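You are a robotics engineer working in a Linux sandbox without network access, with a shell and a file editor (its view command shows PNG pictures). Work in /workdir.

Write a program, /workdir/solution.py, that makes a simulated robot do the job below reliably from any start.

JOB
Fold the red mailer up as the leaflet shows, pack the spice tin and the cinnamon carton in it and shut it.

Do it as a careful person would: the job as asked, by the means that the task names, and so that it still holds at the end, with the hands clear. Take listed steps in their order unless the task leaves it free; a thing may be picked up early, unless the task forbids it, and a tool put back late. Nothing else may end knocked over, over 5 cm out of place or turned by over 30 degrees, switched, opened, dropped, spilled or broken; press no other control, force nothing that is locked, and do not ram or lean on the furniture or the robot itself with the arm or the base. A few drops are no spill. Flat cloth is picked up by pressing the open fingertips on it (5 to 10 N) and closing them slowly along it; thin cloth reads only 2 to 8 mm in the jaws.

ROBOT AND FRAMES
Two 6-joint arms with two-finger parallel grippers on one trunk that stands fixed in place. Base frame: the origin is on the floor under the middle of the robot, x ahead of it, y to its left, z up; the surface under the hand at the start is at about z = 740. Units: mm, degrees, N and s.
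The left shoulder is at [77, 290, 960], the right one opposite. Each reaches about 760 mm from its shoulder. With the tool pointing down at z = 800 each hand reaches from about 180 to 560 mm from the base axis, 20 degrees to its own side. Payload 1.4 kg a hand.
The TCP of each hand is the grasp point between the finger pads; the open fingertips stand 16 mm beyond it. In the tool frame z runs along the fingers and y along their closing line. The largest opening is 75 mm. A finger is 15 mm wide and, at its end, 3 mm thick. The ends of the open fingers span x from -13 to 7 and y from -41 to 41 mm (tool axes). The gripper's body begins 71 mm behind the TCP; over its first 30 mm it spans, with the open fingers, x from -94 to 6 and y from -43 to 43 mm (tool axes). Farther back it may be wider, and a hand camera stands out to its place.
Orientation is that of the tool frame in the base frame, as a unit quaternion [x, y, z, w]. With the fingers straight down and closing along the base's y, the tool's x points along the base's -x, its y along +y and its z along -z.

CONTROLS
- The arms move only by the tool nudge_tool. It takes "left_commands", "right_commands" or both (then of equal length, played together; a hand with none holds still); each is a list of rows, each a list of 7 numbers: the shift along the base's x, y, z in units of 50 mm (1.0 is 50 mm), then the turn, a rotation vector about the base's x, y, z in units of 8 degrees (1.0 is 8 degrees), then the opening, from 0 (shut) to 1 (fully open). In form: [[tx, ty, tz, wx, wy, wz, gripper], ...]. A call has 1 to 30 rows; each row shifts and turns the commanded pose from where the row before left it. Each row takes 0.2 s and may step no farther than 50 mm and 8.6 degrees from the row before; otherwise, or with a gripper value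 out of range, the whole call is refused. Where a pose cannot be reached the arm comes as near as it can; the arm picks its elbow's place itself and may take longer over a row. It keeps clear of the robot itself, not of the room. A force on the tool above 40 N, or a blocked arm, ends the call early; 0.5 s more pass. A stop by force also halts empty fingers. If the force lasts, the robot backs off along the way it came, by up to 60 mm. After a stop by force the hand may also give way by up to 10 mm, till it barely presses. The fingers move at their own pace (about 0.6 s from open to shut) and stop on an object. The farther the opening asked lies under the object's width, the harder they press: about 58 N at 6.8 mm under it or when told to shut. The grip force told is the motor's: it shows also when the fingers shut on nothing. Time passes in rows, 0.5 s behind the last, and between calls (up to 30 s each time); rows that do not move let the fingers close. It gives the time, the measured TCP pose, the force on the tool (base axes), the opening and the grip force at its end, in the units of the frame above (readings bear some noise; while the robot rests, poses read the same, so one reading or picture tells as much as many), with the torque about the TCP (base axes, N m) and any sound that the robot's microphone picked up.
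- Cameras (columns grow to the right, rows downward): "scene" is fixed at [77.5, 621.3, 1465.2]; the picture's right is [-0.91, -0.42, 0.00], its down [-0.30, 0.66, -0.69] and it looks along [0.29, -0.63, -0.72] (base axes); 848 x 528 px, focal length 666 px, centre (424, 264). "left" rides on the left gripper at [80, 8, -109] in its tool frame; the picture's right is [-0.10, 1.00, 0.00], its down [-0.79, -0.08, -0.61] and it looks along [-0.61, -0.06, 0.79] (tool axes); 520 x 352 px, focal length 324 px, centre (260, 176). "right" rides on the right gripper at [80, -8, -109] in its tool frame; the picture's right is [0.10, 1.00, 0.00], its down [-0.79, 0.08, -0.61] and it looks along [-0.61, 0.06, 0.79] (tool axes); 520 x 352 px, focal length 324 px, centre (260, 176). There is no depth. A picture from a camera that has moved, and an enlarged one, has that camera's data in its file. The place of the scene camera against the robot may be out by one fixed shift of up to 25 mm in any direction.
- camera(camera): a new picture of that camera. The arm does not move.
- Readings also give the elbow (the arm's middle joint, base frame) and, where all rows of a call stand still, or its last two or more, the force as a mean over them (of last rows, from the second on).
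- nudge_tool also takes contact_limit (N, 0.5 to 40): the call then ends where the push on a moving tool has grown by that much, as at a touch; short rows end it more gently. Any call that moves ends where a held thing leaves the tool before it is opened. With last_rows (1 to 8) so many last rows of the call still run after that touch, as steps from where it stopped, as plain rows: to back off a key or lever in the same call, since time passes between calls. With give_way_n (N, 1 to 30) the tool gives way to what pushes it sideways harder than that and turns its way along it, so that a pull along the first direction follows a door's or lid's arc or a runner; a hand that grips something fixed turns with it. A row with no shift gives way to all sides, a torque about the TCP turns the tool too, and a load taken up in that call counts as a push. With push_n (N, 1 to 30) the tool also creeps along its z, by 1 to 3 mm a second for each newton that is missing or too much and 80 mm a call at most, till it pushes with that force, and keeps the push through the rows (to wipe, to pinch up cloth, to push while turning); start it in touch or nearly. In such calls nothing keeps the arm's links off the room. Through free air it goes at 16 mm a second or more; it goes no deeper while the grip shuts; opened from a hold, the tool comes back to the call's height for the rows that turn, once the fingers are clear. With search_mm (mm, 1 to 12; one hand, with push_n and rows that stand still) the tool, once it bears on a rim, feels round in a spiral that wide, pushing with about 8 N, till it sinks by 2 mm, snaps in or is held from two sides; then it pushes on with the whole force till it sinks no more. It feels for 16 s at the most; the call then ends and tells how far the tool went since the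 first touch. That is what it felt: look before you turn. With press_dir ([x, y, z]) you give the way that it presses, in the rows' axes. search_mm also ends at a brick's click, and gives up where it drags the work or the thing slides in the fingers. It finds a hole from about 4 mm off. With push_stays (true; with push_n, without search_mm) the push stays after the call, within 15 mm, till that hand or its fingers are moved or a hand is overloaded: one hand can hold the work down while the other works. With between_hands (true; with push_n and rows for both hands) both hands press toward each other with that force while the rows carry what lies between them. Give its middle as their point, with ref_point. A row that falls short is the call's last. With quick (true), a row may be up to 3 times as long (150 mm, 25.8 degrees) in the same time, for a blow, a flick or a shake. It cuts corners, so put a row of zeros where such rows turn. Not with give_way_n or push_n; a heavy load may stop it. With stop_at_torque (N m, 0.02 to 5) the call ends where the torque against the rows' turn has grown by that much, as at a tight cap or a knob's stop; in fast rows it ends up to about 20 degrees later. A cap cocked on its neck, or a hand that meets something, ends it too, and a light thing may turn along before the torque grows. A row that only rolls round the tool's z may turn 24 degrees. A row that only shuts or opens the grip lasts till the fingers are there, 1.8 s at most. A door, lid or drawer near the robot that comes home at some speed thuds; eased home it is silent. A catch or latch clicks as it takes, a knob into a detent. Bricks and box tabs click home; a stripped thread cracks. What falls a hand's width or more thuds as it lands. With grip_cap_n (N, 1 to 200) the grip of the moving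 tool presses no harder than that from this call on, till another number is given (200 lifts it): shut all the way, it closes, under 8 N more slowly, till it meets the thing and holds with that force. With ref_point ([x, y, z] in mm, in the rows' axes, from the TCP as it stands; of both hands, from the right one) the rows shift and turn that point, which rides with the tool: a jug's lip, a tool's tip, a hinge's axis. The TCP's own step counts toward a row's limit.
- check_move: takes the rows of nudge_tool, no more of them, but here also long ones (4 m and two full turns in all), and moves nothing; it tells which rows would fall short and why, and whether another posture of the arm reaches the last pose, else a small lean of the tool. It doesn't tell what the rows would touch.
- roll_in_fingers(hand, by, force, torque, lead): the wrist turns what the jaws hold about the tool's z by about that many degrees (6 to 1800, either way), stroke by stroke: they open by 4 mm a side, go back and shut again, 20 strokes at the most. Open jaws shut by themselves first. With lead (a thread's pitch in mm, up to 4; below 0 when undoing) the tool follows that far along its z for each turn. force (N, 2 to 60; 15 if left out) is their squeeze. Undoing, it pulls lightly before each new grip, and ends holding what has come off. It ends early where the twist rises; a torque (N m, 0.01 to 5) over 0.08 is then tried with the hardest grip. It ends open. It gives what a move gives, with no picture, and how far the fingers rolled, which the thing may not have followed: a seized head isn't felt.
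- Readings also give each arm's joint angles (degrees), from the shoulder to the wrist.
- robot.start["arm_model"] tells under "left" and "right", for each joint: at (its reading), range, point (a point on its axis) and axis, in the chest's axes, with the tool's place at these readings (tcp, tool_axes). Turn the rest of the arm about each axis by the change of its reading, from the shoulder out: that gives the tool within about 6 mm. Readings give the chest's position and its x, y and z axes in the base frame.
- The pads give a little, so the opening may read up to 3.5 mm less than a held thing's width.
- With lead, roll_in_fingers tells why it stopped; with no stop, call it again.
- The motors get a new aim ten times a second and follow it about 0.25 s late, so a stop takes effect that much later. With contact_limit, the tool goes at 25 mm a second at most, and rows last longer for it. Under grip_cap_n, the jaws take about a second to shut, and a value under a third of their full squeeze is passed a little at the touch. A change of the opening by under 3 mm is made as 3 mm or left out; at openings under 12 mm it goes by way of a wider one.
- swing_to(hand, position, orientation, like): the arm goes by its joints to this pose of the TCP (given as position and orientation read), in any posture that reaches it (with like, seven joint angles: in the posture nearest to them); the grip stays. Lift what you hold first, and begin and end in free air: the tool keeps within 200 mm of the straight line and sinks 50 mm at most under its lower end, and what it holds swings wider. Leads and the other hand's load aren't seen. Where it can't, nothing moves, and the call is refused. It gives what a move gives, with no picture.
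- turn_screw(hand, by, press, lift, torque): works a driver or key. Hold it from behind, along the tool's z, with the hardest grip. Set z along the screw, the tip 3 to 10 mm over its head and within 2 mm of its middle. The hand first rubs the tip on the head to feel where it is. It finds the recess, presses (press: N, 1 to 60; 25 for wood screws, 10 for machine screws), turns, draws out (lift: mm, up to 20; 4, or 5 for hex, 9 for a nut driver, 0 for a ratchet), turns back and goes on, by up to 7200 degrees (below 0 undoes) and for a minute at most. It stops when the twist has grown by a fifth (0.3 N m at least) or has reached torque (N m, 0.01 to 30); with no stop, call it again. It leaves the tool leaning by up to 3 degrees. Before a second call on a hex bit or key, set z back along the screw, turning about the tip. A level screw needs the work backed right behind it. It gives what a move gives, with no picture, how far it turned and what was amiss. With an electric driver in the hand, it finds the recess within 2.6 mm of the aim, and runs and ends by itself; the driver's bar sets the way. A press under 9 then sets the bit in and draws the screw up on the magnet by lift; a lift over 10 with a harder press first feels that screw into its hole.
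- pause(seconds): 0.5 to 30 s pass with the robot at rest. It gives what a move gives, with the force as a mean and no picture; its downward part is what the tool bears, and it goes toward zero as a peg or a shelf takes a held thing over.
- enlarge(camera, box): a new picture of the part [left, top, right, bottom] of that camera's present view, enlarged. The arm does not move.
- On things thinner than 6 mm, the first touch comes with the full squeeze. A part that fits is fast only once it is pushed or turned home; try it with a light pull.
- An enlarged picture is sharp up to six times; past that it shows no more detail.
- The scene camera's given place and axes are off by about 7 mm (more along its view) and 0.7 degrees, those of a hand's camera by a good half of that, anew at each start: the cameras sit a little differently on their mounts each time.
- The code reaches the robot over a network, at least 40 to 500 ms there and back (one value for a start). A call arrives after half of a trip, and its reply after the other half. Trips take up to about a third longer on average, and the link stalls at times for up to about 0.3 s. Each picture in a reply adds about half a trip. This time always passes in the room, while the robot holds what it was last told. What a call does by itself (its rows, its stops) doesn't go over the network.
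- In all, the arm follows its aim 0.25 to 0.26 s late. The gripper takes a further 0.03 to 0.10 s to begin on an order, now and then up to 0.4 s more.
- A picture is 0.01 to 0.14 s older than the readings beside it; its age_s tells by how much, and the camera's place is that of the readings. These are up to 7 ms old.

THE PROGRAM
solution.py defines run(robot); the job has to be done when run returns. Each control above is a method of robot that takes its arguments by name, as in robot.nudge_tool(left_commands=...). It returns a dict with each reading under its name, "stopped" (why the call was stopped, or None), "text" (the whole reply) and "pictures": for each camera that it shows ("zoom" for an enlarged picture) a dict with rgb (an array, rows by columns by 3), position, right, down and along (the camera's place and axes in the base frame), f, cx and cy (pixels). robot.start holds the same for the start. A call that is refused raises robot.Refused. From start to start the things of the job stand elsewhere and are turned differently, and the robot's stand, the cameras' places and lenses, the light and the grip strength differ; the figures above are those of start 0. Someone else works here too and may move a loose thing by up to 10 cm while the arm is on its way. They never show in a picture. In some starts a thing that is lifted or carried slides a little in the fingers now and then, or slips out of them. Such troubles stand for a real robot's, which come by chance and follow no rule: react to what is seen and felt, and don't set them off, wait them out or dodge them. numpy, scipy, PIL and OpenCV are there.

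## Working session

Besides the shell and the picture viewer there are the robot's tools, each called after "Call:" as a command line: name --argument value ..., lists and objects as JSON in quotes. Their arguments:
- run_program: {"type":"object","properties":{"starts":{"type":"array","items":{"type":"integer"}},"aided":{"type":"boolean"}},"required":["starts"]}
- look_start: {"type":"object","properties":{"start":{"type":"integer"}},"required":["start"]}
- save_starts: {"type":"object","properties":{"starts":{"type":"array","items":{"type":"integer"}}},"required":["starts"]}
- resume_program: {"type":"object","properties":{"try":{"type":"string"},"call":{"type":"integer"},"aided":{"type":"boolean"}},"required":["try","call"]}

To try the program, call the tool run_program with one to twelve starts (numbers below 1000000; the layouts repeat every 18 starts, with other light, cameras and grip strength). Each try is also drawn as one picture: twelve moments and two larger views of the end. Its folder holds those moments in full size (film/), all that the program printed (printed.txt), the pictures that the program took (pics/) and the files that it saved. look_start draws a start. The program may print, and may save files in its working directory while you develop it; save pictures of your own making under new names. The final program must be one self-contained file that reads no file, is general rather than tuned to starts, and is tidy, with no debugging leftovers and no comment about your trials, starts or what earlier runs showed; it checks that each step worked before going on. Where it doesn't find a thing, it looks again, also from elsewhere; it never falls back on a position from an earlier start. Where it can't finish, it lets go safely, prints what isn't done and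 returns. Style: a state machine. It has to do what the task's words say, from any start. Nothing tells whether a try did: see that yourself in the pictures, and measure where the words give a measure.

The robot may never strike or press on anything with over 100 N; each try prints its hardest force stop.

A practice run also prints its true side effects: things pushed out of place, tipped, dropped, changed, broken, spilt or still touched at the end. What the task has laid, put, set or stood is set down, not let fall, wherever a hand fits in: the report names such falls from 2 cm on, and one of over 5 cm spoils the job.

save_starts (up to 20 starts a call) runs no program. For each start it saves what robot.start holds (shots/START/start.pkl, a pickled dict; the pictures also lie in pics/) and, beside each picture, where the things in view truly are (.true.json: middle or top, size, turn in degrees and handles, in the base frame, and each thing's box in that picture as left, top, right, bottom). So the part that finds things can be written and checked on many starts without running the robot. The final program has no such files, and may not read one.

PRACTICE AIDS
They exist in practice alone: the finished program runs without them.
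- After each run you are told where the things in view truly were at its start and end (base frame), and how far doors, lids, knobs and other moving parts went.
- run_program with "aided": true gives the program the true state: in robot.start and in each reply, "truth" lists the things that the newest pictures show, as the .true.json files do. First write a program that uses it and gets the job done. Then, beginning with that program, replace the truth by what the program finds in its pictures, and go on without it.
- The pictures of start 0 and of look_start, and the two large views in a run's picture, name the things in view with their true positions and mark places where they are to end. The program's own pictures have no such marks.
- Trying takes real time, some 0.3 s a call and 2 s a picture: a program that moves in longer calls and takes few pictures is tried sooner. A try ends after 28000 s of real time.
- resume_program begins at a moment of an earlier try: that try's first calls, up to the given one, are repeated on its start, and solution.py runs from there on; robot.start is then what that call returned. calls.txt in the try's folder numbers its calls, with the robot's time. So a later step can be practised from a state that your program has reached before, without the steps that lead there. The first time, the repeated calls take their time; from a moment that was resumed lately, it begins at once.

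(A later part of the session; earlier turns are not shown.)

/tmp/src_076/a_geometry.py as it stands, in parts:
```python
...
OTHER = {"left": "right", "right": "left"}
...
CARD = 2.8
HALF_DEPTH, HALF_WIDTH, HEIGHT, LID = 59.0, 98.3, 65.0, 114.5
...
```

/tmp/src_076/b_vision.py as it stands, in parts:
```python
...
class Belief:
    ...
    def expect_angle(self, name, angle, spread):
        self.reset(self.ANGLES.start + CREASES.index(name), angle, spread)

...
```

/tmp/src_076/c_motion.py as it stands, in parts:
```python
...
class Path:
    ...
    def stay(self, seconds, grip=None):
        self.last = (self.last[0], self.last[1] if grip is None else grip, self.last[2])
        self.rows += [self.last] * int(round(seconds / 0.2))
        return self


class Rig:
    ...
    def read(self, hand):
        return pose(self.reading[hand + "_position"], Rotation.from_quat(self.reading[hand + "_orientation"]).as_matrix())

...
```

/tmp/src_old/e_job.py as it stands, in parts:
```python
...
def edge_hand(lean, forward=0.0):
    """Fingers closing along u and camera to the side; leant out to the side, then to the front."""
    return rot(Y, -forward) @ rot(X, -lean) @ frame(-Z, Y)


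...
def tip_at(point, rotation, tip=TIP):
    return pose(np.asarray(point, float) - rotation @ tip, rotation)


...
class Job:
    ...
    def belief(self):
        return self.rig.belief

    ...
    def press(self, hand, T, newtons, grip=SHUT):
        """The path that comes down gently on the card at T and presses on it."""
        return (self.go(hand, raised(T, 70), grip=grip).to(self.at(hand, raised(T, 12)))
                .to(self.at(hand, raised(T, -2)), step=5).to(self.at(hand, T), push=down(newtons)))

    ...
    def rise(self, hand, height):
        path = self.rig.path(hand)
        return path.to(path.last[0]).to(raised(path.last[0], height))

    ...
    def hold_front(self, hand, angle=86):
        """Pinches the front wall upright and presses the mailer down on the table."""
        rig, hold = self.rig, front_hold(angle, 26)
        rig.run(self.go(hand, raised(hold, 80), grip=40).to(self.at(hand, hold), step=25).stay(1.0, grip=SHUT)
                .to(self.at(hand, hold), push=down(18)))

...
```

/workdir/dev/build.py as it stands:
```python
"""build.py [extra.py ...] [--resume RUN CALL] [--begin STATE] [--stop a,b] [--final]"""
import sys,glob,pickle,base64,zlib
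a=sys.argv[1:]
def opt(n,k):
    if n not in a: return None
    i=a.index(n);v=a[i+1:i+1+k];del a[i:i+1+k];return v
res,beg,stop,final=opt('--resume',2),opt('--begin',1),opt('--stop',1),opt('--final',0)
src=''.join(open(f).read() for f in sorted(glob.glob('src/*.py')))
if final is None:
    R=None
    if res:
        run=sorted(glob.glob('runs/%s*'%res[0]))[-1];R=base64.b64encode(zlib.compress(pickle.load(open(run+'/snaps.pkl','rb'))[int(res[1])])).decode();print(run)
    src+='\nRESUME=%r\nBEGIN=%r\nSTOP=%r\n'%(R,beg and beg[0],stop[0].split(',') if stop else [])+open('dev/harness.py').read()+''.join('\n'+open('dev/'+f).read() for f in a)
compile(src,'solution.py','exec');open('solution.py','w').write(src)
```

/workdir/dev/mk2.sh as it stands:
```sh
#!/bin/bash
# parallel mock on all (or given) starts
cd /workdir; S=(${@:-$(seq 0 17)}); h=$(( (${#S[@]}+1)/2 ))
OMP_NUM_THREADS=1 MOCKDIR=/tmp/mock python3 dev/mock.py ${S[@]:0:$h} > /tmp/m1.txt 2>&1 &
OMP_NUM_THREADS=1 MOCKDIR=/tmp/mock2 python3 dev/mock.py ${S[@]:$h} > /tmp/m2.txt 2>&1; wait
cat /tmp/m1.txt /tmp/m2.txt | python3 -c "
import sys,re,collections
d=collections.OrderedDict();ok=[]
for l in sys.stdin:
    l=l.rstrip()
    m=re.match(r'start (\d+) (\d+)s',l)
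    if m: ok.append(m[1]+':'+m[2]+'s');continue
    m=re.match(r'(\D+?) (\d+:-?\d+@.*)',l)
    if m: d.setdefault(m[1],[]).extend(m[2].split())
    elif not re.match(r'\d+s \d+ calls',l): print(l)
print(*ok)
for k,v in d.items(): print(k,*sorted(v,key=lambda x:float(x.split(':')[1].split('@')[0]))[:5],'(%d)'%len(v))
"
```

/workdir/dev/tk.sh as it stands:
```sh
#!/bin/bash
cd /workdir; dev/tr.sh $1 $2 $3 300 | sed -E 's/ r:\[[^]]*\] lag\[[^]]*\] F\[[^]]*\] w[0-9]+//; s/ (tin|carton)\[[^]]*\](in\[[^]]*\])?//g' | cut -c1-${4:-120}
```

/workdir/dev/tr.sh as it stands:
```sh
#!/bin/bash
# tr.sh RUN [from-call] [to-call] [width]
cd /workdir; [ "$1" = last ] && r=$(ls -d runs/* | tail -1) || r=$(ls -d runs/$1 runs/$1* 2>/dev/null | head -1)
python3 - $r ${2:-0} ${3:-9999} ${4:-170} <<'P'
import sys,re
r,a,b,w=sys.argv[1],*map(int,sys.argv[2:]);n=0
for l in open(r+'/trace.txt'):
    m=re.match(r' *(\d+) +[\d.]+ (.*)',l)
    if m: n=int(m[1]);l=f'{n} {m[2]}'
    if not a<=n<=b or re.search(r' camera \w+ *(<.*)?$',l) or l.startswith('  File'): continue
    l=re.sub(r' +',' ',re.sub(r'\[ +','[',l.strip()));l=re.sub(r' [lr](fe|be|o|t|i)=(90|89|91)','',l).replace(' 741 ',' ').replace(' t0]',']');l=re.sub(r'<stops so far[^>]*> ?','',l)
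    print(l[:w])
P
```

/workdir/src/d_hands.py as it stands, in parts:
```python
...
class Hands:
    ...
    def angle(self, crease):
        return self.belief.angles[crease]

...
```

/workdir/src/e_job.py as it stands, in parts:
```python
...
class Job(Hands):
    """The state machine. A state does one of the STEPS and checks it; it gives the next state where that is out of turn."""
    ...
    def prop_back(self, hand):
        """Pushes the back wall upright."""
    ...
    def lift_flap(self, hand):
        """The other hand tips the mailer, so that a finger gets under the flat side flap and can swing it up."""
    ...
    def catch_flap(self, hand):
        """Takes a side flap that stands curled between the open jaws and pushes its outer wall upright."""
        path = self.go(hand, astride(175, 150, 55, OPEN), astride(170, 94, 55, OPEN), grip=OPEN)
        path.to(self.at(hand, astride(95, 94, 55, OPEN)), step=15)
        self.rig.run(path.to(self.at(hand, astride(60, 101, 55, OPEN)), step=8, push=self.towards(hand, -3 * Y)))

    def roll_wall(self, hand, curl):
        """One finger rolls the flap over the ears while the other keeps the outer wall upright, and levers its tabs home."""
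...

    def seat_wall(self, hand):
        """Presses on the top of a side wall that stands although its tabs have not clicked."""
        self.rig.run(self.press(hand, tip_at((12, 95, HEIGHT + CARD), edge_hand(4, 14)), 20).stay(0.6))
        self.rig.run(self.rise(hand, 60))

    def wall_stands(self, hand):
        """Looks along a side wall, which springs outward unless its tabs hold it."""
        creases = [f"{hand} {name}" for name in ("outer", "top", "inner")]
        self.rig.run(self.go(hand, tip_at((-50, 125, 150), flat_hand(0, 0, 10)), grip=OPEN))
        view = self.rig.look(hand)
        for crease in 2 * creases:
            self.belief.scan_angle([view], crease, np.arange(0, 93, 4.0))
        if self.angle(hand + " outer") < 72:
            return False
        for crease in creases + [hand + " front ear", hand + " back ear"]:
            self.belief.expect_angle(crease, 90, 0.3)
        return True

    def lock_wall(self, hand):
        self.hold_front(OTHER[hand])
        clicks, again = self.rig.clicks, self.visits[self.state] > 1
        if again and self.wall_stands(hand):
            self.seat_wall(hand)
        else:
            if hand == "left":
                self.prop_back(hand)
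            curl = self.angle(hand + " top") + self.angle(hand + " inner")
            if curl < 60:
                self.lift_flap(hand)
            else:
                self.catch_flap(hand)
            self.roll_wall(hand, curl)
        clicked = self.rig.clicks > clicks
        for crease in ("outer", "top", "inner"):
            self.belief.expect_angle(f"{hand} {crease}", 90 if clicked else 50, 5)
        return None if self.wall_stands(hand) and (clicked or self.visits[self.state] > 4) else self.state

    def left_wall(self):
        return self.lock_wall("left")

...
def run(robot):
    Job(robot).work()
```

```bash
cd /workdir && dev/tk.sh 080 311 380
```

```text
312 tuck_in l:[10 148 230] lag[0 2 0] F[-3 2 -1] w74 [411 -19 -3] BW=91 FW=89 LBE=90 LFE=90 LIW=97 LLW=95 LOW=90 LWT=82 
fit 1.00/108 [400.2 -23.7 -1.6] f=90 b=90 l=24 t=49 lw=92 rw=92
314 tuck_in l:[10 -11 191] lag[2 0 2] F[4 -2 2] w74 [410 -19 -3]
315 follow l:[10 -12 186] lag[1 1 0] F[4 -2 2] w74 [410 -19 -3] TF=54
316 follow l:[-6 -13 158] lag[-1 2 -3] F[1 -1 3] w69 [410 -19 -2] lid=31 TF=61
317 follow l:[-18 -12 137] lag[0 1 1] F[3 -2 2] w65 [410 -19 -2] lid=40 TF=72
318 follow l:[-17 -12 130] lag[-2 0 -1] F[3 -3 3] w60 [410 -19 -2] lid=41 TF=83
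319 follow l:[-20 -10 124] lag[2 -1 3] F[3 -3 4] w52 [410 -19 -2] lid=46 TF=91
320 follow l:[-23 -9 120] lag[6 -2 5] F[2 -3 5] w44 [410 -19 -2] lid=51 TF=98
321 follow l:[-22 -9 120] lag[5 -2 5] F[-6 1 3] w44 [410 -19 -2]
322 follow l:[-20 -9 123] lag[3 -2 2] F[-4 0 2] w44 [409 -19 -2] lid=49 TF=100
323 follow l:[-17 -10 127] lag[-1 -1 -2] F[-7 2 2] w44 [408 -19 -2] lid=46 TF=104
324 follow l:[-18 -11 124] lag[0 -1 -2] F[1 -2 4] w37 [408 -20 -1] lid=48 TF=117
325 follow l:[-13 -11 117] lag[-13 0 -5] F[0 -3 3] w37 [407 -20 -1] lid=43 TF=132
326 follow l:[-12 -11 114] lag[-14 -1 -2] F[-1 -3 4] w37 [407 -19 -1] TF=133
327 follow l:[-13 -9 111] lag[-14 -3 1] F[-1 0 4] w37 [404 -18 -1] TF=137
328 follow l:[-15 -7 106] lag[-13 -5 6] F[0 -2 5] w37 [402 -16 -2] lid=46 TF=139
329 follow l:[-17 -6 104] lag[-14 -5 8] F[-3 0 5] w37 [402 -15 -2] lid=48
330 follow l:[-24 -4 89] lag[-13 -7 11] F[0 -2 4] w37 [400 -14 -2] lid=60 TF=142
331 follow l:[-30 -2 80] lag[-12 -9 8] F[-1 0 6] w37 [397 -11 -2] lid=68
332 tuck_in l:[-46 -8 85] lag[-12 0 2] F[-3 3 4] w75 [384 -15 -3] lid=70 TF=103
333 bear_on_lid l:[-50 -9 71] lag[-9 1 4] F[0 1 15] w75 [384 -15 -3] lid=91 TF=88
334 pause [384 -15 -3]
335 bear_on_lid l:[-54 -7 159] lag[-1 -1 4] F[0 0 -2] w75 [384 -15 -3]
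336 tuck_in [384 -15 -3]
337 look_at_lid l:[11 150 230] lag[-1 0 0] F[-2 0 -1] w75 [384 -15 -3]
fit 1.00/125 [375.2 -19. -2.1] f=90 b=90 l=88 t=88 lw=92 rw=92
fit 0.78/111 [376.5 -16.6 -1.9] f=90 b=90 l=88 t=88 lw=92 rw=92
--- press_lid @339
--- end
```

```bash
cd /workdir && for r in runs/07[456]_*; do n=$(grep -m1 -- '--- raise_back' $r/trace.txt | sed 's/.*@//'); [ -n "$n" ] && echo -n "$(basename $r) " && dev/tr.sh $(basename $r) $((n+2)) $((n+2)) 110 | head -1; done; dev/tr.sh 076_start36 42 42 500; dev/tr.sh 076_start36 70 76 150; grep -h 'stopped in row' runs/07[3456]_*/trace.txt | grep -v '^!!!' | sed -E 's/^ *([0-9]+) +[0-9.]+ ([a-z_]+) .*<stopped:stopped in row [0-9]+ ([^>]*)>.*/\2 \3/' | cut -c1-70 | sort | uniq -c
```

```text
074_start1 62 raise_back r:[193 -84 35] lag[-1 4 2] F[3 -3 -2] w75 [302 -53 -16] RLW=24
074_start10 78 raise_back r:[193 -87 34] lag[-1 7 2] F[6 -4 -2] w75 [282 -106 8] RLW=24
074_start13 72 raise_back l:[194 86 30] lag[-2 -6 6] F[8 3 -4] w75 [375 69 -2] LLW=22
074_start16 68 raise_back l:[193 84 34] lag[-1 -4 2] F[3 3 -1] w75 [280 127 8] LLW=25
074_start2 63 raise_back l:[192 83 33] lag[0 -3 3] F[3 2 -2] w75 [292 33 13] LLW=25
074_start3 60 raise_back l:[193 87 34] lag[-1 -7 2] F[4 3 -1] w75 [350 63 -3] LLW=21 tin[557 279 750 -124 0]
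074_start4 60 raise_back l:[192 87 33] lag[0 -7 3] F[0 2 0] w75 [358 34 11] LLW=21
074_start8 58 raise_back l:[190 84 33] lag[2 -4 3] F[-3 3 1] w75 [353 -24 26] LLW=24
075_start20 62 raise_back l:[193 84 33] lag[-1 -4 3] F[2 1 -1] w75 [292 34 13] LLW=25
075_start27 80 raise_back r:[193 -84 33] lag[-1 4 3] F[-3 -2 2] w75 [291 41 -7] BW=2 RLW=23
075_start28 70 raise_back r:[193 -86 34] lag[-1 6 2] F[8 -8 1] w75 [282 -105 10] RLW=23
075_start29 51 raise_back l:[191 84 31] lag[1 -4 6] F[4 2 -2] w75 [354 98 -10] LLW=30
075_start30 41 raise_back l:[193 87 34] lag[-1 -7 2] F[3 2 -1] w75 [425 94 18] LLW=22
075_start31 66 raise_back l:[195 89 34] lag[-3 -9 2] F[5 3 -1] w75 [370 96 -5] LLW=22
075_start35 52 raise_back r:[191 -84 33] lag[1 4 3] F[2 -1 0] w75 [381 -162 -3] RLW=26
076_start36 42 raise_back l:[189 112 32] lag[0 0 0] F[-2 0 -1] w75 <stopped:stopped in row 9 (left hand): the force on the
076_start41 51 raise_back r:[193 -85 33] lag[-1 5 4] F[-3 -3 1] w75 [308 69 -15] RLW=24
076_start42 51 raise_back r:[192 -85 32] lag[0 6 5] F[-1 -3 1] w75 [308 45 -15] BW=2 RLW=21
076_start43 62 raise_back r:[193 -83 34] lag[-1 3 3] F[3 -1 -1] w75 [309 8 -20] RLW=25
076_start47 62 raise_back l:[190 85 30] lag[2 -5 6] F[7 3 -2] w75 [373 102 -8] LLW=25
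076_start48 56 raise_back l:[192 88 34] lag[0 -8 3] F[2 1 -1] w75 [424 92 18] LLW=20
076_start50 52 raise_back r:[192 -83 35] lag[0 3 1] F[2 -1 -1] w75 [307 -49 -16] RLW=25
076_start51 51 raise_back r:[193 -86 32] lag[-1 6 4] F[-5 -3 2] w75 [335 3 -20] BW=2 RLW=19
42 raise_back l:[189 112 32] lag[0 0 0] F[-2 0 -1] w75 <stopped:stopped in row 9 (left hand): the force on the tool passed its limit at 40 > <stopped in row 9 (left hand):the force on the tool passed its limit at 40 N (the readings are from after> [330 -12 742 9]
!!! Could not raise the back wall: a move ended early: stopped in row 9 (left hand): the force on the tool passed its limit at 40 N (the readings are from after the stop); the commanded pose is now the measured one
--- raise_back @42
70 prise l:[191 113 1] lag[3 -4 2] F[-1 3 19] w59 [330 -9 742 10]
71 prise l:[191 108 15] lag[3 -4 3] F[3 -3 18] w53 [330 -10 742 9] LLW=40
72 prise l:[192 120 14] lag[2 -10 -2] F[-1 0 8] w75 [330 -10 742 9] LLW=16
73 prise l:[193 112 61] lag[1 0 3] F[6 -5 -2] w75 [330 -10 742 9]
fit 0.82/42 [334.1 -16. 8.7] lw=16
--- raise_back @74
75 raise_back l:[191 135 44] lag[1 -1 1] F[-2 -1 1] w75 r:[-27 -56 4] lag[2 5 0] F[-1 -1 20] w0 [330 -10 9]
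76 raise_back l:[192 83 34] lag[0 -3 2] F[1 1 0] w75 [330 -10 9] LLW=27
      2 bear_on_lid (left hand): the force on the tool passed its limit at 40 
      1 bend_back (left hand): the arm was blocked (hand on something outsi
      1 lay_blank (left hand): the force on the tool passed its limit at 40
      1 lay_blank (left hand): the force on the tool passed its limit at 40 
      1 prise (left hand): the force on the tool passed its limit at 40 
      1 put_in (right hand): the held thing left the tool; the commanded
      1 put_in (right hand): the held thing left the tool; the commanded 
      1 raise_back (left hand): the force on the tool passed its limit at 40 
      1 tuck_in (left hand): the arm was blocked (hand on something outsid
      2 tuck_in (left hand): the force on the tool passed its limit at 40 
      2 tuck_in (left hand): the held thing left the tool; the commanded p
```

```bash
cd /workdir && cat > dev/x13.py <<'E'
def _rw(self):
    self.seat_wall("left"); self.wall_stands("left"); raise Halt
Job.right_wall=_rw
E
python3 dev/build.py x13.py --resume 076_start41 170
```

```text
runs/076_start41
```

Call:
resume_program --try "076_start41" --call 170 --aided true

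```text
start 41: the program ran to its end; ended at 475 s after 4 calls; force stops 0; side effects: parcel front is still touched; picture: runs/081_start41/film.png
truly, at the start (base frame, mm): red mailer middle [308.0, 68.0, 741.0], turned -106.0 degrees; spice tin middle [349.0, 380.0, 750.0], turned -50.0 degrees; red mailer inside top [312.0, 67.0, 743.0], turned -106.0 degrees; cinnamon carton middle [338.0, -305.0, 750.0], turned -141.0 degrees; red mailer left outer wall middle [344.0, 194.0, 741.0], turned to -0.0 degrees (shut 90.0, open 0.0); red mailer left wall top middle [353.0, 229.0, 741.0], turned to 0.0 degrees (shut 90.0, open 0.0); red mailer left inner wall middle [363.0, 263.0, 741.0], turned to 0.0 degrees (shut 90.0, open 0.0); red mailer left front ear middle [254.0, 210.0, 741.0], turned to -0.0 degrees (shut 90.0, open 0.0); red mailer left back ear middle [428.0, 161.0, 741.0], turned to 0.0 degrees (shut 90.0, open 0.0); red mailer right wall top middle [262.0, -92.0, 741.0], turned to 0.0 degrees (shut 90.0, open 0.0); red mailer right outer wall middle [272.0, -58.0, 741.0], turned to -0.0 degrees (shut 90.0, open 0.0); red mailer right inner wall middle [253.0, -126.0, 741.0], turned to 0.0 degrees (shut 90.0, open 0.0); red mailer right front ear middle [188.0, -24.0, 741.0], turned to -0.0 degrees (shut 90.0, open 0.0); red mailer right back ear middle [362.0, -73.0, 741.0], turned to 0.0 degrees (shut 90.0, open 0.0); red mailer front wall middle [220.0, 93.0, 741.0], turned to 0.0 degrees (shut 90.0, open 0.0); red mailer back wall middle [396.0, 43.0, 741.0], turned to -0.0 degrees (shut 90.0, open 0.0)
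truly, at the end (base frame, mm): red mailer middle [385.0, -1.0, 742.0], turned -88.0 degrees; spice tin middle [349.0, 380.0, 750.0], turned -50.0 degrees; red mailer inside top [389.0, -1.0, 743.0], turned -88.0 degrees; cinnamon carton middle [343.0, -337.0, 750.0], turned -171.0 degrees; red mailer right front ear middle [354.0, -96.0, 774.0], turned to 92.4 degrees (shut 90.0, open 0.0); red mailer front wall middle [324.0, -3.0, 774.0], turned to 86.4 degrees (shut 90.0, open 0.0); red mailer right outer wall middle [390.0, -132.0, 742.0], turned to 0.7 degrees (shut 90.0, open 0.0); red mailer right back ear middle [423.0, -98.0, 774.0], turned to 84.1 degrees (shut 90.0, open 0.0); red mailer left wall top middle [382.0, 94.0, 807.0], turned to 85.6 degrees (shut 90.0, open 0.0); red mailer left lid wing middle [449.0, 112.0, 865.0], turned to -5.0 degrees (shut 90.0, open 0.0); red mailer right wall top middle [391.0, -168.0, 742.0], turned to 0.2 degrees (shut 90.0, open 0.0); red mailer left front ear middle [348.0, 93.0, 774.0], turned to 89.5 degrees (shut 90.0, open 0.0); red mailer back wall middle [446.0, 1.0, 774.0], turned to 87.9 degrees (shut 90.0, open 0.0); red mailer left outer wall middle [382.0, 97.0, 774.0], turned to 89.6 degrees (shut 90.0, open 0.0); red mailer left inner wall middle [382.0, 90.0, 775.0], turned to 93.7 degrees (shut 90.0, open 0.0); red mailer right inner wall middle [392.0, -203.0, 743.0], turned to 0.1 degrees (shut 90.0, open 0.0)
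truly, parts that move: red mailer left outer wall turns from 90 (shut) to 0 (open) degrees: -0 at the start, -0 to 90.5 on the way, 89.6 at the end; red mailer left wall top turns from 90 (shut) to 0 (open) degrees: 0 at the start, -0.7 to 97.8 on the way, 85.6 at the end; red mailer left inner wall turns from 90 (shut) to 0 (open) degrees: 0 at the start, 0 to 108.7 on the way, 93.7 at the end; red mailer left front ear turns from 90 (shut) to 0 (open) degrees: -0 at the start, -0 to 157.5 on the way, 89.5 at the end; red mailer left back ear turns from 90 (shut) to 0 (open) degrees: 0 at the start, -21 to 143.7 on the way, 89.5 at the end; red mailer right wall top turns from 90 (shut) to 0 (open) degrees: 0 at the start, 0 to 0.3 on the way, 0.2 at the end; red mailer right outer wall turns from 90 (shut) to 0 (open) degrees: -0 at the start, -0 to 9.1 on the way, 0.7 at the end; red mailer right inner wall turns from 90 (shut) to 0 (open) degrees: 0 at the start, 0 to 0.2 on the way, 0.1 at the end
again {'centre': 3, 'crease_back': 3}
```

```bash
cd /workdir && dev/tr.sh 081 160 380 250
```

```text
171 seat_wall l:[11 94 67] lag[1 1 1] F[0 -1 20] w0 [385 -1 2] BW=88 carton[343 -337 750 -171 0] FW=86 LBE=90 LFE=90 LIW=94 LLW=-5 LOW=90 LWT=86 RBE=84 RFE=92 tin[349 380 750 -50 0]
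172 seat_wall l:[13 93 128] lag[-1 2 0] F[0 0 -3] w0 [385 -1 742 2]
173 wall_stands l:[-50 123 149] lag[0 2 1] F[4 -3 1] w75 [385 -1 742 2]
--- end
```

```bash
cd /workdir && python3 - <<'P'
s=open('src/e_job.py').read()
a=s.index('    def seat_wall(self');b=s.index('    def wall_stands')
s=s[:a]+'''    def seat_wall(self, hand):
        """Presses on the top of a side wall, to push its tabs right into their slots."""
        self.rig.run(self.press(hand, tip_at((8, 94, HEIGHT + CARD), edge_hand(-1, 14)), 20).stay(0.6))
        self.rig.run(self.rise(hand, 60))

'''+s[b:]
a=s.index('    def lock_wall(self');b=s.index('    def left_wall')
s=s[:a]+'''    def lock_wall(self, hand):
        self.hold_front(OTHER[hand])
        clicks, tries = self.rig.clicks, self.visits[self.state]
        standing_already = tries > 1 and self.wall_stands(hand)
        if hand == "left" or standing_already:
            self.prop_back(hand)
        if not standing_already:
            curl = self.angle(hand + " top") + self.angle(hand + " inner")
            if curl < 60:
                self.lift_flap(hand)
            else:
                self.catch_flap(hand)
            self.roll_wall(hand, curl)
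            for crease in ("outer", "top", "inner"):
                self.belief.expect_angle(f"{hand} {crease}", 90 if self.rig.clicks > clicks else 50, 5)
            if not self.wall_stands(hand):
                return self.state
        self.seat_wall(hand)
        return None if self.rig.clicks > clicks or tries > 3 else self.state

'''+s[b:]
open('src/e_job.py','w').write(s)
P
grep -- '--- .*_wall' runs/075_start29/trace.txt runs/075_start35/trace.txt; n=$(grep -m1 -- '--- right_wall' runs/075_start29/trace.txt | sed 's/.*@//'); dev/tr.sh 075_start29 $((n-8)) $n 170
cat > dev/x13.py <<'E'
_lw=Job.left_wall
def _l(self):
    self.visits['left_wall']=max(self.visits['left_wall'],2); return _lw(self)
Job.left_wall=_l
E
python3 dev/build.py x13.py --resume 075_start29 $n --begin left_wall --stop right_wall; echo $n
```

```text
runs/075_start29/trace.txt:--- left_wall @129
runs/075_start29/trace.txt:--- right_wall @147
runs/075_start35/trace.txt:--- left_wall @137
runs/075_start35/trace.txt:--- right_wall @155
139 roll_wall l:[-22 84 30] lag[0 2 -1] F[-2 1 3] w29 [401 7 -1] LBE=89 LFE=89 LIW=78 LOW=88
140 roll_wall l:[-22 95 30] lag[0 -1 -5] F[1 -8 4] w9 [402 9 743 -1 t1] LIW=115 LOW=90 LWT=64
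141 roll_wall l:[-23 94 27] lag[1 2 -1] F[-3 3 13] w9 [402 9 -1] LIW=113 LWT=67
142 roll_wall l:[-23 94 26] lag[1 3 0] F[-3 7 13] w10 [402 9 -1] LIW=110 LWT=70
143 roll_wall l:[-23 95 26] lag[1 3 2] F[-1 8 11] w14 [402 9 -1] LIW=106 LWT=75
144 roll_wall l:[-23 96 25] lag[1 3 4] F[-1 8 11] w18 [402 9 -1] BW=83 LIW=104 LWT=77
145 roll_wall l:[-22 95 109] lag[0 1 1] F[-2 1 -3] w36 [402 9 -1] LIW=106 LWT=73
146 wall_stands l:[-53 126 150] lag[3 -1 0] F[-2 0 -2] w75 [402 9 -1]
--- right_wall @147
runs/075_start29
147
```

Call:
resume_program --try "075_start29" --call 147 --aided true

```text
start 29: the program ran to its end; ended at 379 s after 24 calls; force stops 0; side effects: parcel front is still touched; picture: runs/082_start29/film.png
truly, at the start (base frame, mm): red mailer middle [355.0, 100.0, 741.0], turned -99.0 degrees; spice tin middle [597.0, 327.0, 750.0], turned 117.0 degrees; red mailer inside top [359.0, 100.0, 743.0], turned -99.0 degrees; cinnamon carton middle [456.0, -301.0, 750.0], turned 80.0 degrees; red mailer right wall top middle [328.0, -64.0, 741.0], turned to 0.0 degrees (shut 90.0, open 0.0); red mailer right inner wall middle [322.0, -99.0, 741.0], turned to 0.0 degrees (shut 90.0, open 0.0); red mailer right outer wall middle [334.0, -29.0, 741.0], turned to -0.0 degrees (shut 90.0, open 0.0); red mailer right front ear middle [247.0, -5.0, 741.0], turned to -0.0 degrees (shut 90.0, open 0.0); red mailer right back ear middle [425.0, -34.0, 741.0], turned to 0.0 degrees (shut 90.0, open 0.0); red mailer right lid wing middle [517.0, -39.0, 741.0], turned to 0.0 degrees (shut 90.0, open 0.0); red mailer front wall middle [265.0, 115.0, 741.0], turned to 0.0 degrees (shut 90.0, open 0.0); red mailer back wall middle [446.0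, 86.0, 741.0], turned to -0.0 degrees (shut 90.0, open 0.0); red mailer lid middle [534.0, 71.0, 741.0], turned to -0.0 degrees (shut 90.0, open 0.0); red mailer left inner wall middle [388.0, 300.0, 741.0], turned to 0.0 degrees (shut 90.0, open 0.0); red mailer left wall top middle [382.0, 265.0, 741.0], turned to 0.0 degrees (shut 90.0, open 0.0); red mailer left outer wall middle [377.0, 230.0, 741.0], turned to -0.0 degrees (shut 90.0, open 0.0)
truly, at the end (base frame, mm): red mailer middle [403.0, 10.0, 743.0], turned -91.0 degrees; spice tin middle [597.0, 327.0, 750.0], turned 117.0 degrees; red mailer inside top [407.0, 10.0, 744.0], turned -91.0 degrees; cinnamon carton middle [483.0, -324.0, 750.0], turned 50.0 degrees; red mailer right front ear middle [366.0, -83.0, 775.0], turned to 93.2 degrees (shut 90.0, open 0.0); red mailer front wall middle [341.0, 11.0, 774.0], turned to 85.6 degrees (shut 90.0, open 0.0); red mailer left lid wing middle [465.0, 121.0, 867.0], turned to 3.4 degrees (shut 90.0, open 0.0); red mailer left wall top middle [403.0, 105.0, 808.0], turned to 82.8 degrees (shut 90.0, open 0.0); red mailer right outer wall middle [402.0, -121.0, 743.0], turned to 0.7 degrees (shut 90.0, open 0.0); red mailer right back ear middle [436.0, -88.0, 776.0], turned to 83.9 degrees (shut 90.0, open 0.0); red mailer lid middle [465.0, 10.0, 866.0], turned to -0.3 degrees (shut 90.0, open 0.0); red mailer left inner wall middle [403.0, 102.0, 776.0], turned to 96.5 degrees (shut 90.0, open 0.0); red mailer left outer wall middle [403.0, 109.0, 775.0], turned to 89.6 degrees (shut 90.0, open 0.0); red mailer left back ear middle [437.0, 105.0, 776.0], turned to 89.5 degrees (shut 90.0, open 0.0); red mailer left front ear middle [368.0, 106.0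, 775.0], turned to 89.5 degrees (shut 90.0, open 0.0); red mailer right wall top middle [401.0, -157.0, 743.0], turned to -0.2 degrees (shut 90.0, open 0.0)
truly, parts that move: red mailer right wall top turns from 90 (shut) to 0 (open) degrees: 0 at the start, -0.8 to 0.2 on the way, -0.2 at the end; red mailer right inner wall turns from 90 (shut) to 0 (open) degrees: 0 at the start, 0 to 0.8 on the way, 0.4 at the end; red mailer right outer wall turns from 90 (shut) to 0 (open) degrees: -0 at the start, -0 to 9 on the way, 0.7 at the end; red mailer right front ear turns from 90 (shut) to 0 (open) degrees: -0 at the start, -8 to 161.5 on the way, 93.2 at the end; red mailer right back ear turns from 90 (shut) to 0 (open) degrees: 0 at the start, -17.6 to 146.1 on the way, 83.9 at the end; red mailer right lid wing turns from 90 (shut) to 0 (open) degrees: 0 at the start, -3.4 to 0.2 on the way, -3.4 at the end; red mailer front wall turns from 90 (shut) to 0 (open) degrees: 0 at the start, 0 to 101.8 on the way, 85.6 at the end; red mailer back wall turns from 90 (shut) to 0 (open) degrees: -0 at the start, -0.1 to 144.1 on the way, 87.3 at the end
again {'left_wall': 3, 'right_wall': 2}
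```

```bash
cd /workdir; dev/tr.sh 082 140 380 200
```

```text
148 wall_stands l:[-52 126 151] lag[2 -1 -1] F[-2 0 -1] w75 [402 9 -1] BW=83 carton[483 -324 750 50 0] FW=85 LBE=90 LFE=90 LIW=106 LLW=2 LOW=90 LWT=73 RBE=84 RFE=93 RLW=-3 tin[597 327 750 117 0]
150 prop_back l:[59 195 51] lag[1 0 3] F[6 2 -3] w0 [402 9 0] BW=90
151 prop_back l:[26 204 74] lag[4 1 0] F[-4 -3 1] w0 [402 9 0]
152 seat_wall l:[4 92 61] lag[4 2 7] F[-1 0 16] w0 [406 5 -3] BW=85 LIW=58 LOW=88 LWT=83
153 seat_wall l:[9 94 126] lag[-1 0 1] F[0 0 -2] w0 [406 6 -3] LBE=81 LOW=52 LWT=46
--- left_wall @153
154 wall_stands l:[-52 124 150] lag[2 1 0] F[4 -5 1] w75 [406 6 -3] BW=83
156 prop_back l:[57 196 51] lag[3 -1 3] F[4 1 -3] w0 [402 9 0]
157 prop_back l:[31 206 73] lag[-1 -1 1] F[5 1 -3] w0 [402 9 0]
158 catch_flap l:[-26 80 68] lag[4 1 2] F[2 2 -3] w75 [402 9 0] BW=80 LBE=89 LOW=89
159 roll_wall l:[-27 83 44] lag[5 -8 11] F[-2 1 -2] w56 [402 9 -1] LBE=87 LIW=67 LOW=79 LWT=47
160 roll_wall l:[-28 81 32] lag[6 -4 7] F[-2 3 0] w44 [402 9 -1] BW=82 LBE=89 LIW=85 LOW=86 LWT=49
161 roll_wall l:[-27 86 26] lag[5 -1 3] F[-2 2 2] w29 [402 9 -1] LIW=92 LOW=88 LWT=63
162 roll_wall l:[-25 97 24] lag[3 -3 1] F[3 -7 0] w9 [403 10 742 -1 t1] LIW=115 LOW=90 LWT=65
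163 roll_wall l:[-28 96 21] lag[6 0 5] F[-3 1 11] w9 [403 10 -1] LIW=112 LWT=68
164 roll_wall l:[-27 96 21] lag[5 1 6] F[-4 8 11] w10 [403 10 -1] LIW=108 LWT=72
165 roll_wall l:[-27 97 20] lag[5 1 8] F[-2 8 11] w15 [403 10 -1] LIW=103 LWT=77
166 roll_wall l:[-27 99 20] lag[5 0 9] F[-1 10 10] w19 [403 10 -1] LIW=102 LWT=79
167 roll_wall l:[-23 97 108] lag[1 -1 2] F[-1 1 -2] w36 [403 10 -1] LIW=104 LWT=75
168 wall_stands l:[-52 125 148] lag[2 0 2] F[0 -3 -1] w75 [403 10 -1]
170 seat_wall l:[5 93 61] lag[3 1 7] F[1 -2 17] w0 <heard:click, click> [403 10 -1] BW=87 LIW=97 LWT=83
171 seat_wall l:[8 95 128] lag[0 -1 0] F[0 0 -2] w0 [403 10 743 -1 t1]
--- right_wall @171
--- end
```

```bash
cd /workdir && python3 - <<'P'
s=open('src/e_job.py').read()
s=s.replace('''        standing_already = tries > 1 and self.wall_stands(hand)
        if hand == "left" or standing_already:
            self.prop_back(hand)
        if not standing_already:
''','''        if hand == "left" or tries > 1:
            self.prop_back(hand)
        if tries == 1 or not self.wall_stands(hand):
''')
open('src/e_job.py','w').write(s)
P
python3 dev/build.py && timeout 500 dev/mk2.sh 1 13 | cut -c1-200; cp -r src /tmp/src_083
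```

```text
start 1 @346 The mailer is folded, packed and shut.
again {'crease_back': 3, 'pack_carton': 3}
start 13 @335 The mailer is folded, packed and shut.
again {'crease_back': 3, 'pack_carton': 3}

raise_front/scoop_front left plate 1:0@132 13:6@120 (2)
pack_tin/pack/fetch/find/close_look right lid 13:2@209 1:4@221 (2)
pack_tin/pack/slide right lid 13:3@212 1:4@224 (2)
pack_carton/pack/put_in right lid 1:8@239 13:9@231 (2)
pack_carton/pack/put_in/set_down right lid 1:0@241 13:0@233 (2)
pack_carton/pack/fetch/find/close_look right lid 13:2@221 1:5@243 (2)
pack_carton/pack/slide right lid 1:3@249 13:5@238 (2)
pack_tight/pack/fetch/find/close_look right lid 13:6@243 1:7@254 (2)
fold_tuck right reach 1:5@273 13:7@262 (2)
prise_wing/prise left reach 13:10@47 (1)
```

Call:
run_program --starts '[55,56,57,58,62,63,64,67,70,71]' --aided true

```text
start 55: the program ran to its end; ended at 633 s after 284 calls; force stops 1, the hardest at 40 N; side effects: parcel front is still touched; picture: runs/083_start55/film.png
truly, at the start (base frame, mm): red mailer middle [302.0, -53.0, 741.0], turned -106.0 degrees; spice tin middle [483.0, 158.0, 750.0], turned -15.0 degrees; red mailer inside top [306.0, -55.0, 743.0], turned -106.0 degrees; cinnamon carton middle [423.0, -343.0, 750.0], turned -88.0 degrees; red mailer right back ear middle [355.0, -195.0, 741.0], turned to 0.0 degrees (shut 90.0, open 0.0); red mailer right outer wall middle [266.0, -179.0, 741.0], turned to -0.0 degrees (shut 90.0, open 0.0); red mailer right wall top middle [256.0, -214.0, 741.0], turned to 0.0 degrees (shut 90.0, open 0.0); red mailer right lid wing middle [446.0, -211.0, 741.0], turned to 0.0 degrees (shut 90.0, open 0.0); red mailer right inner wall middle [246.0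, -248.0, 741.0], turned to 0.0 degrees (shut 90.0, open 0.0); red mailer back wall middle [390.0, -79.0, 741.0], turned to -0.0 degrees (shut 90.0, open 0.0); red mailer lid middle [477.0, -104.0, 741.0], turned to -0.0 degrees (shut 90.0, open 0.0); red mailer right front ear middle [182.0, -145.0, 741.0], turned to -0.0 degrees (shut 90.0, open 0.0); red mailer front wall middle [215.0, -28.0, 741.0], turned to 0.0 degrees (shut 90.0, open 0.0); red mailer tuck flap middle [559.0, -128.0, 741.0], turned to -0.0 degrees (shut 90.0, open 0.0); red mailer left back ear middle [423.0, 38.0, 741.0], turned to 0.0 degrees (shut 90.0, open 0.0); red mailer left lid wing middle [508.0, 3.0, 741.0], turned to 0.0 degrees (shut 90.0, open 0.0)
truly, at the end (base frame, mm): red mailer middle [393.0, -3.0, 741.0], turned -90.0 degrees; spice tin middle [518.0, 313.0, 750.0], turned -15.0 degrees; red mailer inside top [397.0, -3.0, 743.0], turned -90.0 degrees; cinnamon carton middle [414.0, -383.0, 750.0], turned -87.0 degrees; red mailer right front ear middle [356.0, -97.0, 775.0], turned to 91.1 degrees (shut 90.0, open 0.0); red mailer front wall middle [330.0, -3.0, 774.0], turned to 83.9 degrees (shut 90.0, open 0.0); red mailer right outer wall middle [392.0, -134.0, 742.0], turned to 0.3 degrees (shut 90.0, open 0.0); red mailer right back ear middle [429.0, -102.0, 776.0], turned to 82.2 degrees (shut 90.0, open 0.0); red mailer left inner wall middle [393.0, 106.0, 811.0], turned to 76.9 degrees (shut 90.0, open 0.0); red mailer left wall top middle [394.0, 136.0, 796.0], turned to 30.6 degrees (shut 90.0, open 0.0); red mailer left lid wing middle [467.0, 107.0, 864.0], turned to 0.0 degrees (shut 90.0, open 0.0); red mailer left front ear middle [357.0, 93.0, 775.0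], turned to 88.9 degrees (shut 90.0, open 0.0); red mailer back wall middle [455.0, -4.0, 774.0], turned to 83.3 degrees (shut 90.0, open 0.0); red mailer left outer wall middle [394.0, 115.0, 767.0], turned to 52.1 degrees (shut 90.0, open 0.0); red mailer right inner wall middle [391.0, -205.0, 742.0], turned to -0.0 degrees (shut 90.0, open 0.0); red mailer left back ear middle [430.0, 92.0, 776.0], turned to 88.7 degrees (shut 90.0, open 0.0)
truly, parts that move: red mailer right back ear turns from 90 (shut) to 0 (open) degrees: 0 at the start, -19 to 143.3 on the way, 82.2 at the end; red mailer right outer wall turns from 90 (shut) to 0 (open) degrees: -0 at the start, -0 to 9 on the way, 0.3 at the end; red mailer right wall top turns from 90 (shut) to 0 (open) degrees: 0 at the start, -0.1 to 0.4 on the way, 0.1 at the end; red mailer right lid wing turns from 90 (shut) to 0 (open) degrees: 0 at the start, 0 to 41.6 on the way, 2.1 at the end; red mailer right inner wall turns from 90 (shut) to 0 (open) degrees: 0 at the start, -0.2 to 0 on the way, -0 at the end; red mailer back wall turns from 90 (shut) to 0 (open) degrees: -0 at the start, -0 to 144.6 on the way, 83.3 at the end; red mailer lid turns from 90 (shut) to 0 (open) degrees: -0 at the start, -0.6 to 7.4 on the way, -0.5 at the end; red mailer right front ear turns from 90 (shut) to 0 (open) degrees: -0 at the start, -0 to 158.3 on the way, 91.1 at the end
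@224 Could not lock the left wall: a move ended early: stopped in row 2 (right hand): the force on the tool passed its limit at 40 N (the readings are from
again {'centre': 5, 'crease_back': 3, 'left_ears': 2, 'left_wall': 7}

start 56: the program ran to its end; ended at 473 s after 200 calls; force stops 2, the hardest at 40 N; side effects: parcel front is still touched; picture: runs/083_start56/film.png
truly, at the start (base frame, mm): red mailer middle [276.0, 40.0, 741.0], turned -69.0 degrees; spice tin middle [394.0, 361.0, 750.0], turned -165.0 degrees; red mailer inside top [280.0, 42.0, 743.0], turned -69.0 degrees; cinnamon carton middle [405.0, -292.0, 750.0], turned 107.0 degrees; red mailer right outer wall middle [323.0, -82.0, 741.0], turned to -0.0 degrees (shut 90.0, open 0.0); red mailer right wall top middle [336.0, -115.0, 741.0], turned to 0.0 degrees (shut 90.0, open 0.0); red mailer right inner wall middle [349.0, -148.0, 741.0], turned to 0.0 degrees (shut 90.0, open 0.0); red mailer right front ear middle [235.0, -105.0, 741.0], turned to -0.0 degrees (shut 90.0, open 0.0); red mailer right back ear middle [404.0, -40.0, 741.0], turned to 0.0 degrees (shut 90.0, open 0.0); red mailer left back ear middle [317.0, 186.0, 741.0], turned to 0.0 degrees (shut 90.0, open 0.0); red mailer left outer wall middle [229.0, 163.0, 741.0], turned to -0.0 degrees (shut 90.0, open 0.0); red mailer front wall middle [191.0, 8.0, 741.0], turned to 0.0 degrees (shut 90.0, open 0.0); red mailer left wall top middle [216.0, 196.0, 741.0], turned to 0.0 degrees (shut 90.0, open 0.0); red mailer back wall middle [362.0, 73.0, 741.0], turned to -0.0 degrees (shut 90.0, open 0.0); red mailer left lid wing middle [406.0, 209.0, 741.0], turned to 0.0 degrees (shut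 90.0, open 0.0); red mailer left inner wall middle [204.0, 229.0, 741.0], turned to 0.0 degrees (shut 90.0, open 0.0)
truly, at the end (base frame, mm): red mailer middle [385.0, 2.0, 742.0], turned -91.0 degrees; spice tin middle [394.0, 361.0, 750.0], turned -165.0 degrees; red mailer inside top [389.0, 2.0, 743.0], turned -91.0 degrees; cinnamon carton middle [395.0, -357.0, 750.0], turned 47.0 degrees; red mailer right inner wall middle [381.0, -200.0, 742.0], turned to 0.3 degrees (shut 90.0, open 0.0); red mailer left front ear middle [327.0, 125.0, 773.0], turned to 0.1 degrees (shut 90.0, open 0.0); red mailer right wall top middle [381.0, -165.0, 742.0], turned to -0.1 degrees (shut 90.0, open 0.0); red mailer front wall middle [324.0, 4.0, 774.0], turned to 86.4 degrees (shut 90.0, open 0.0); red mailer right outer wall middle [382.0, -129.0, 742.0], turned to 0.4 degrees (shut 90.0, open 0.0); red mailer left outer wall middle [389.0, 133.0, 742.0], turned to 0.4 degrees (shut 90.0, open 0.0); red mailer right front ear middle [348.0, -87.0, 774.0], turned to 100.3 degrees (shut 90.0, open 0.0); red mailer left wall top middle [389.0, 169.0, 742.0], turned to -0.0 degrees (shut 90.0, open 0.0); red mailer right back ear middle [461.0, -114.0, 772.0], turned to 43.6 degrees (shut 90.0, open 0.0); red mailer left inner wall middle [390.0, 204.0, 742.0], turned to -0.1 degrees (shut 90.0, open 0.0); red mailer left back ear middle [476.0, 121.0, 755.0], turned to -2.3 degrees (shut 90.0, open 0.0); red mailer back wall middle [474.0, 0.0, 756.0], turned to 26.9 degrees (shut 90.0, open 0.0)
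truly, parts that move: red mailer right outer wall turns from 90 (shut) to 0 (open) degrees: -0 at the start, -0.7 to 0.6 on the way, 0.4 at the end; red mailer right wall top turns from 90 (shut) to 0 (open) degrees: 0 at the start, -0.7 to 0.2 on the way, -0.1 at the end; red mailer right inner wall turns from 90 (shut) to 0 (open) degrees: 0 at the start, -0.1 to 0.9 on the way, 0.3 at the end; red mailer right front ear turns from 90 (shut) to 0 (open) degrees: -0 at the start, -0 to 167.1 on the way, 100.3 at the end; red mailer right back ear turns from 90 (shut) to 0 (open) degrees: 0 at the start, -34.3 to 98.4 on the way, 43.6 at the end; red mailer left back ear turns from 90 (shut) to 0 (open) degrees: 0 at the start, -32.1 to 1.4 on the way, -2.3 at the end; red mailer left outer wall turns from 90 (shut) to 0 (open) degrees: -0 at the start, -0 to 0.6 on the way, 0.4 at the end; red mailer front wall turns from 90 (shut) to 0 (open) degrees: 0 at the start, 0 to 104.6 on the way, 86.4 at the end
@200 Could not fold the right ears in: the right front ear does not give
again {'centre': 3, 'right_ears': 7}

start 57: the program ran to its end; ended at 761 s after 345 calls; force stops 0; side effects: none; picture: runs/083_start57/film.png
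truly, at the start (base frame, mm): red mailer middle [373.0, 64.0, 741.0], turned -92.0 degrees; spice tin middle [556.0, 281.0, 750.0], turned -125.0 degrees; red mailer inside top [377.0, 64.0, 743.0], turned -92.0 degrees; cinnamon carton middle [507.0, -248.0, 750.0], turned 164.0 degrees; red mailer right front ear middle [278.0, -53.0, 741.0], turned to -0.0 degrees (shut 90.0, open 0.0); red mailer right outer wall middle [368.0, -67.0, 741.0], turned to -0.0 degrees (shut 90.0, open 0.0); red mailer right wall top middle [366.0, -103.0, 741.0], turned to 0.0 degrees (shut 90.0, open 0.0); red mailer right inner wall middle [365.0, -138.0, 741.0], turned to 0.0 degrees (shut 90.0, open 0.0); red mailer front wall middle [282.0, 68.0, 741.0], turned to 0.0 degrees (shut 90.0, open 0.0); red mailer right back ear middle [458.0, -61.0, 741.0], turned to 0.0 degrees (shut 90.0, open 0.0); red mailer left inner wall middle [382.0, 266.0, 741.0], turned to 0.0 degrees (shut 90.0, open 0.0); red mailer back wall middle [465.0, 60.0, 741.0], turned to -0.0 degrees (shut 90.0, open 0.0); red mailer left front ear middle [288.0, 189.0, 741.0], turned to -0.0 degrees (shut 90.0, open 0.0); red mailer left wall top middle [380.0, 231.0, 741.0], turned to 0.0 degrees (shut 90.0, open 0.0); red mailer right lid wing middle [550.0, -55.0, 741.0], turned to 0.0 degrees (shut 90.0, open 0.0); red mailer left outer wall middle [379.0, 195.0, 741.0], turned to -0.0 degrees (shut 90.0, open 0.0)
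truly, at the end (base frame, mm): red mailer left wall top middle [391.0, 90.0, 807.0], turned to 89.9 degrees (shut 90.0, open 0.0); red mailer right wall top middle [394.0, -100.0, 807.0], turned to 89.2 degrees (shut 90.0, open 0.0); red mailer left lid wing middle [392.0, 79.0, 780.0], turned to 96.5 degrees (shut 90.0, open 0.0); red mailer left outer wall middle [391.0, 93.0, 774.0], turned to 89.6 degrees (shut 90.0, open 0.0); red mailer left inner wall middle [391.0, 86.0, 775.0], turned to 89.4 degrees (shut 90.0, open 0.0); red mailer right lid wing middle [395.0, -90.0, 780.0], turned to 95.5 degrees (shut 90.0, open 0.0); red mailer right outer wall middle [394.0, -104.0, 774.0], turned to 89.6 degrees (shut 90.0, open 0.0); red mailer right inner wall middle [394.0, -97.0, 775.0], turned to 90.2 degrees (shut 90.0, open 0.0); red mailer lid middle [393.0, -5.0, 804.0], turned to 91.5 degrees (shut 90.0, open 0.0); red mailer back wall middle [451.0, -4.0, 774.0], turned to 90.8 degrees (shut 90.0, open 0.0); red mailer front wall middle [333.0, -6.0, 774.0], turned to 89.4 degrees (shut 90.0, open 0.0); red mailer tuck flap middle [336.0, -6.0, 773.0], turned to 88.1 degrees (shut 90.0, open 0.0); leaflet middle [778.0, 53.0, 873.0], turned -90.0 degrees
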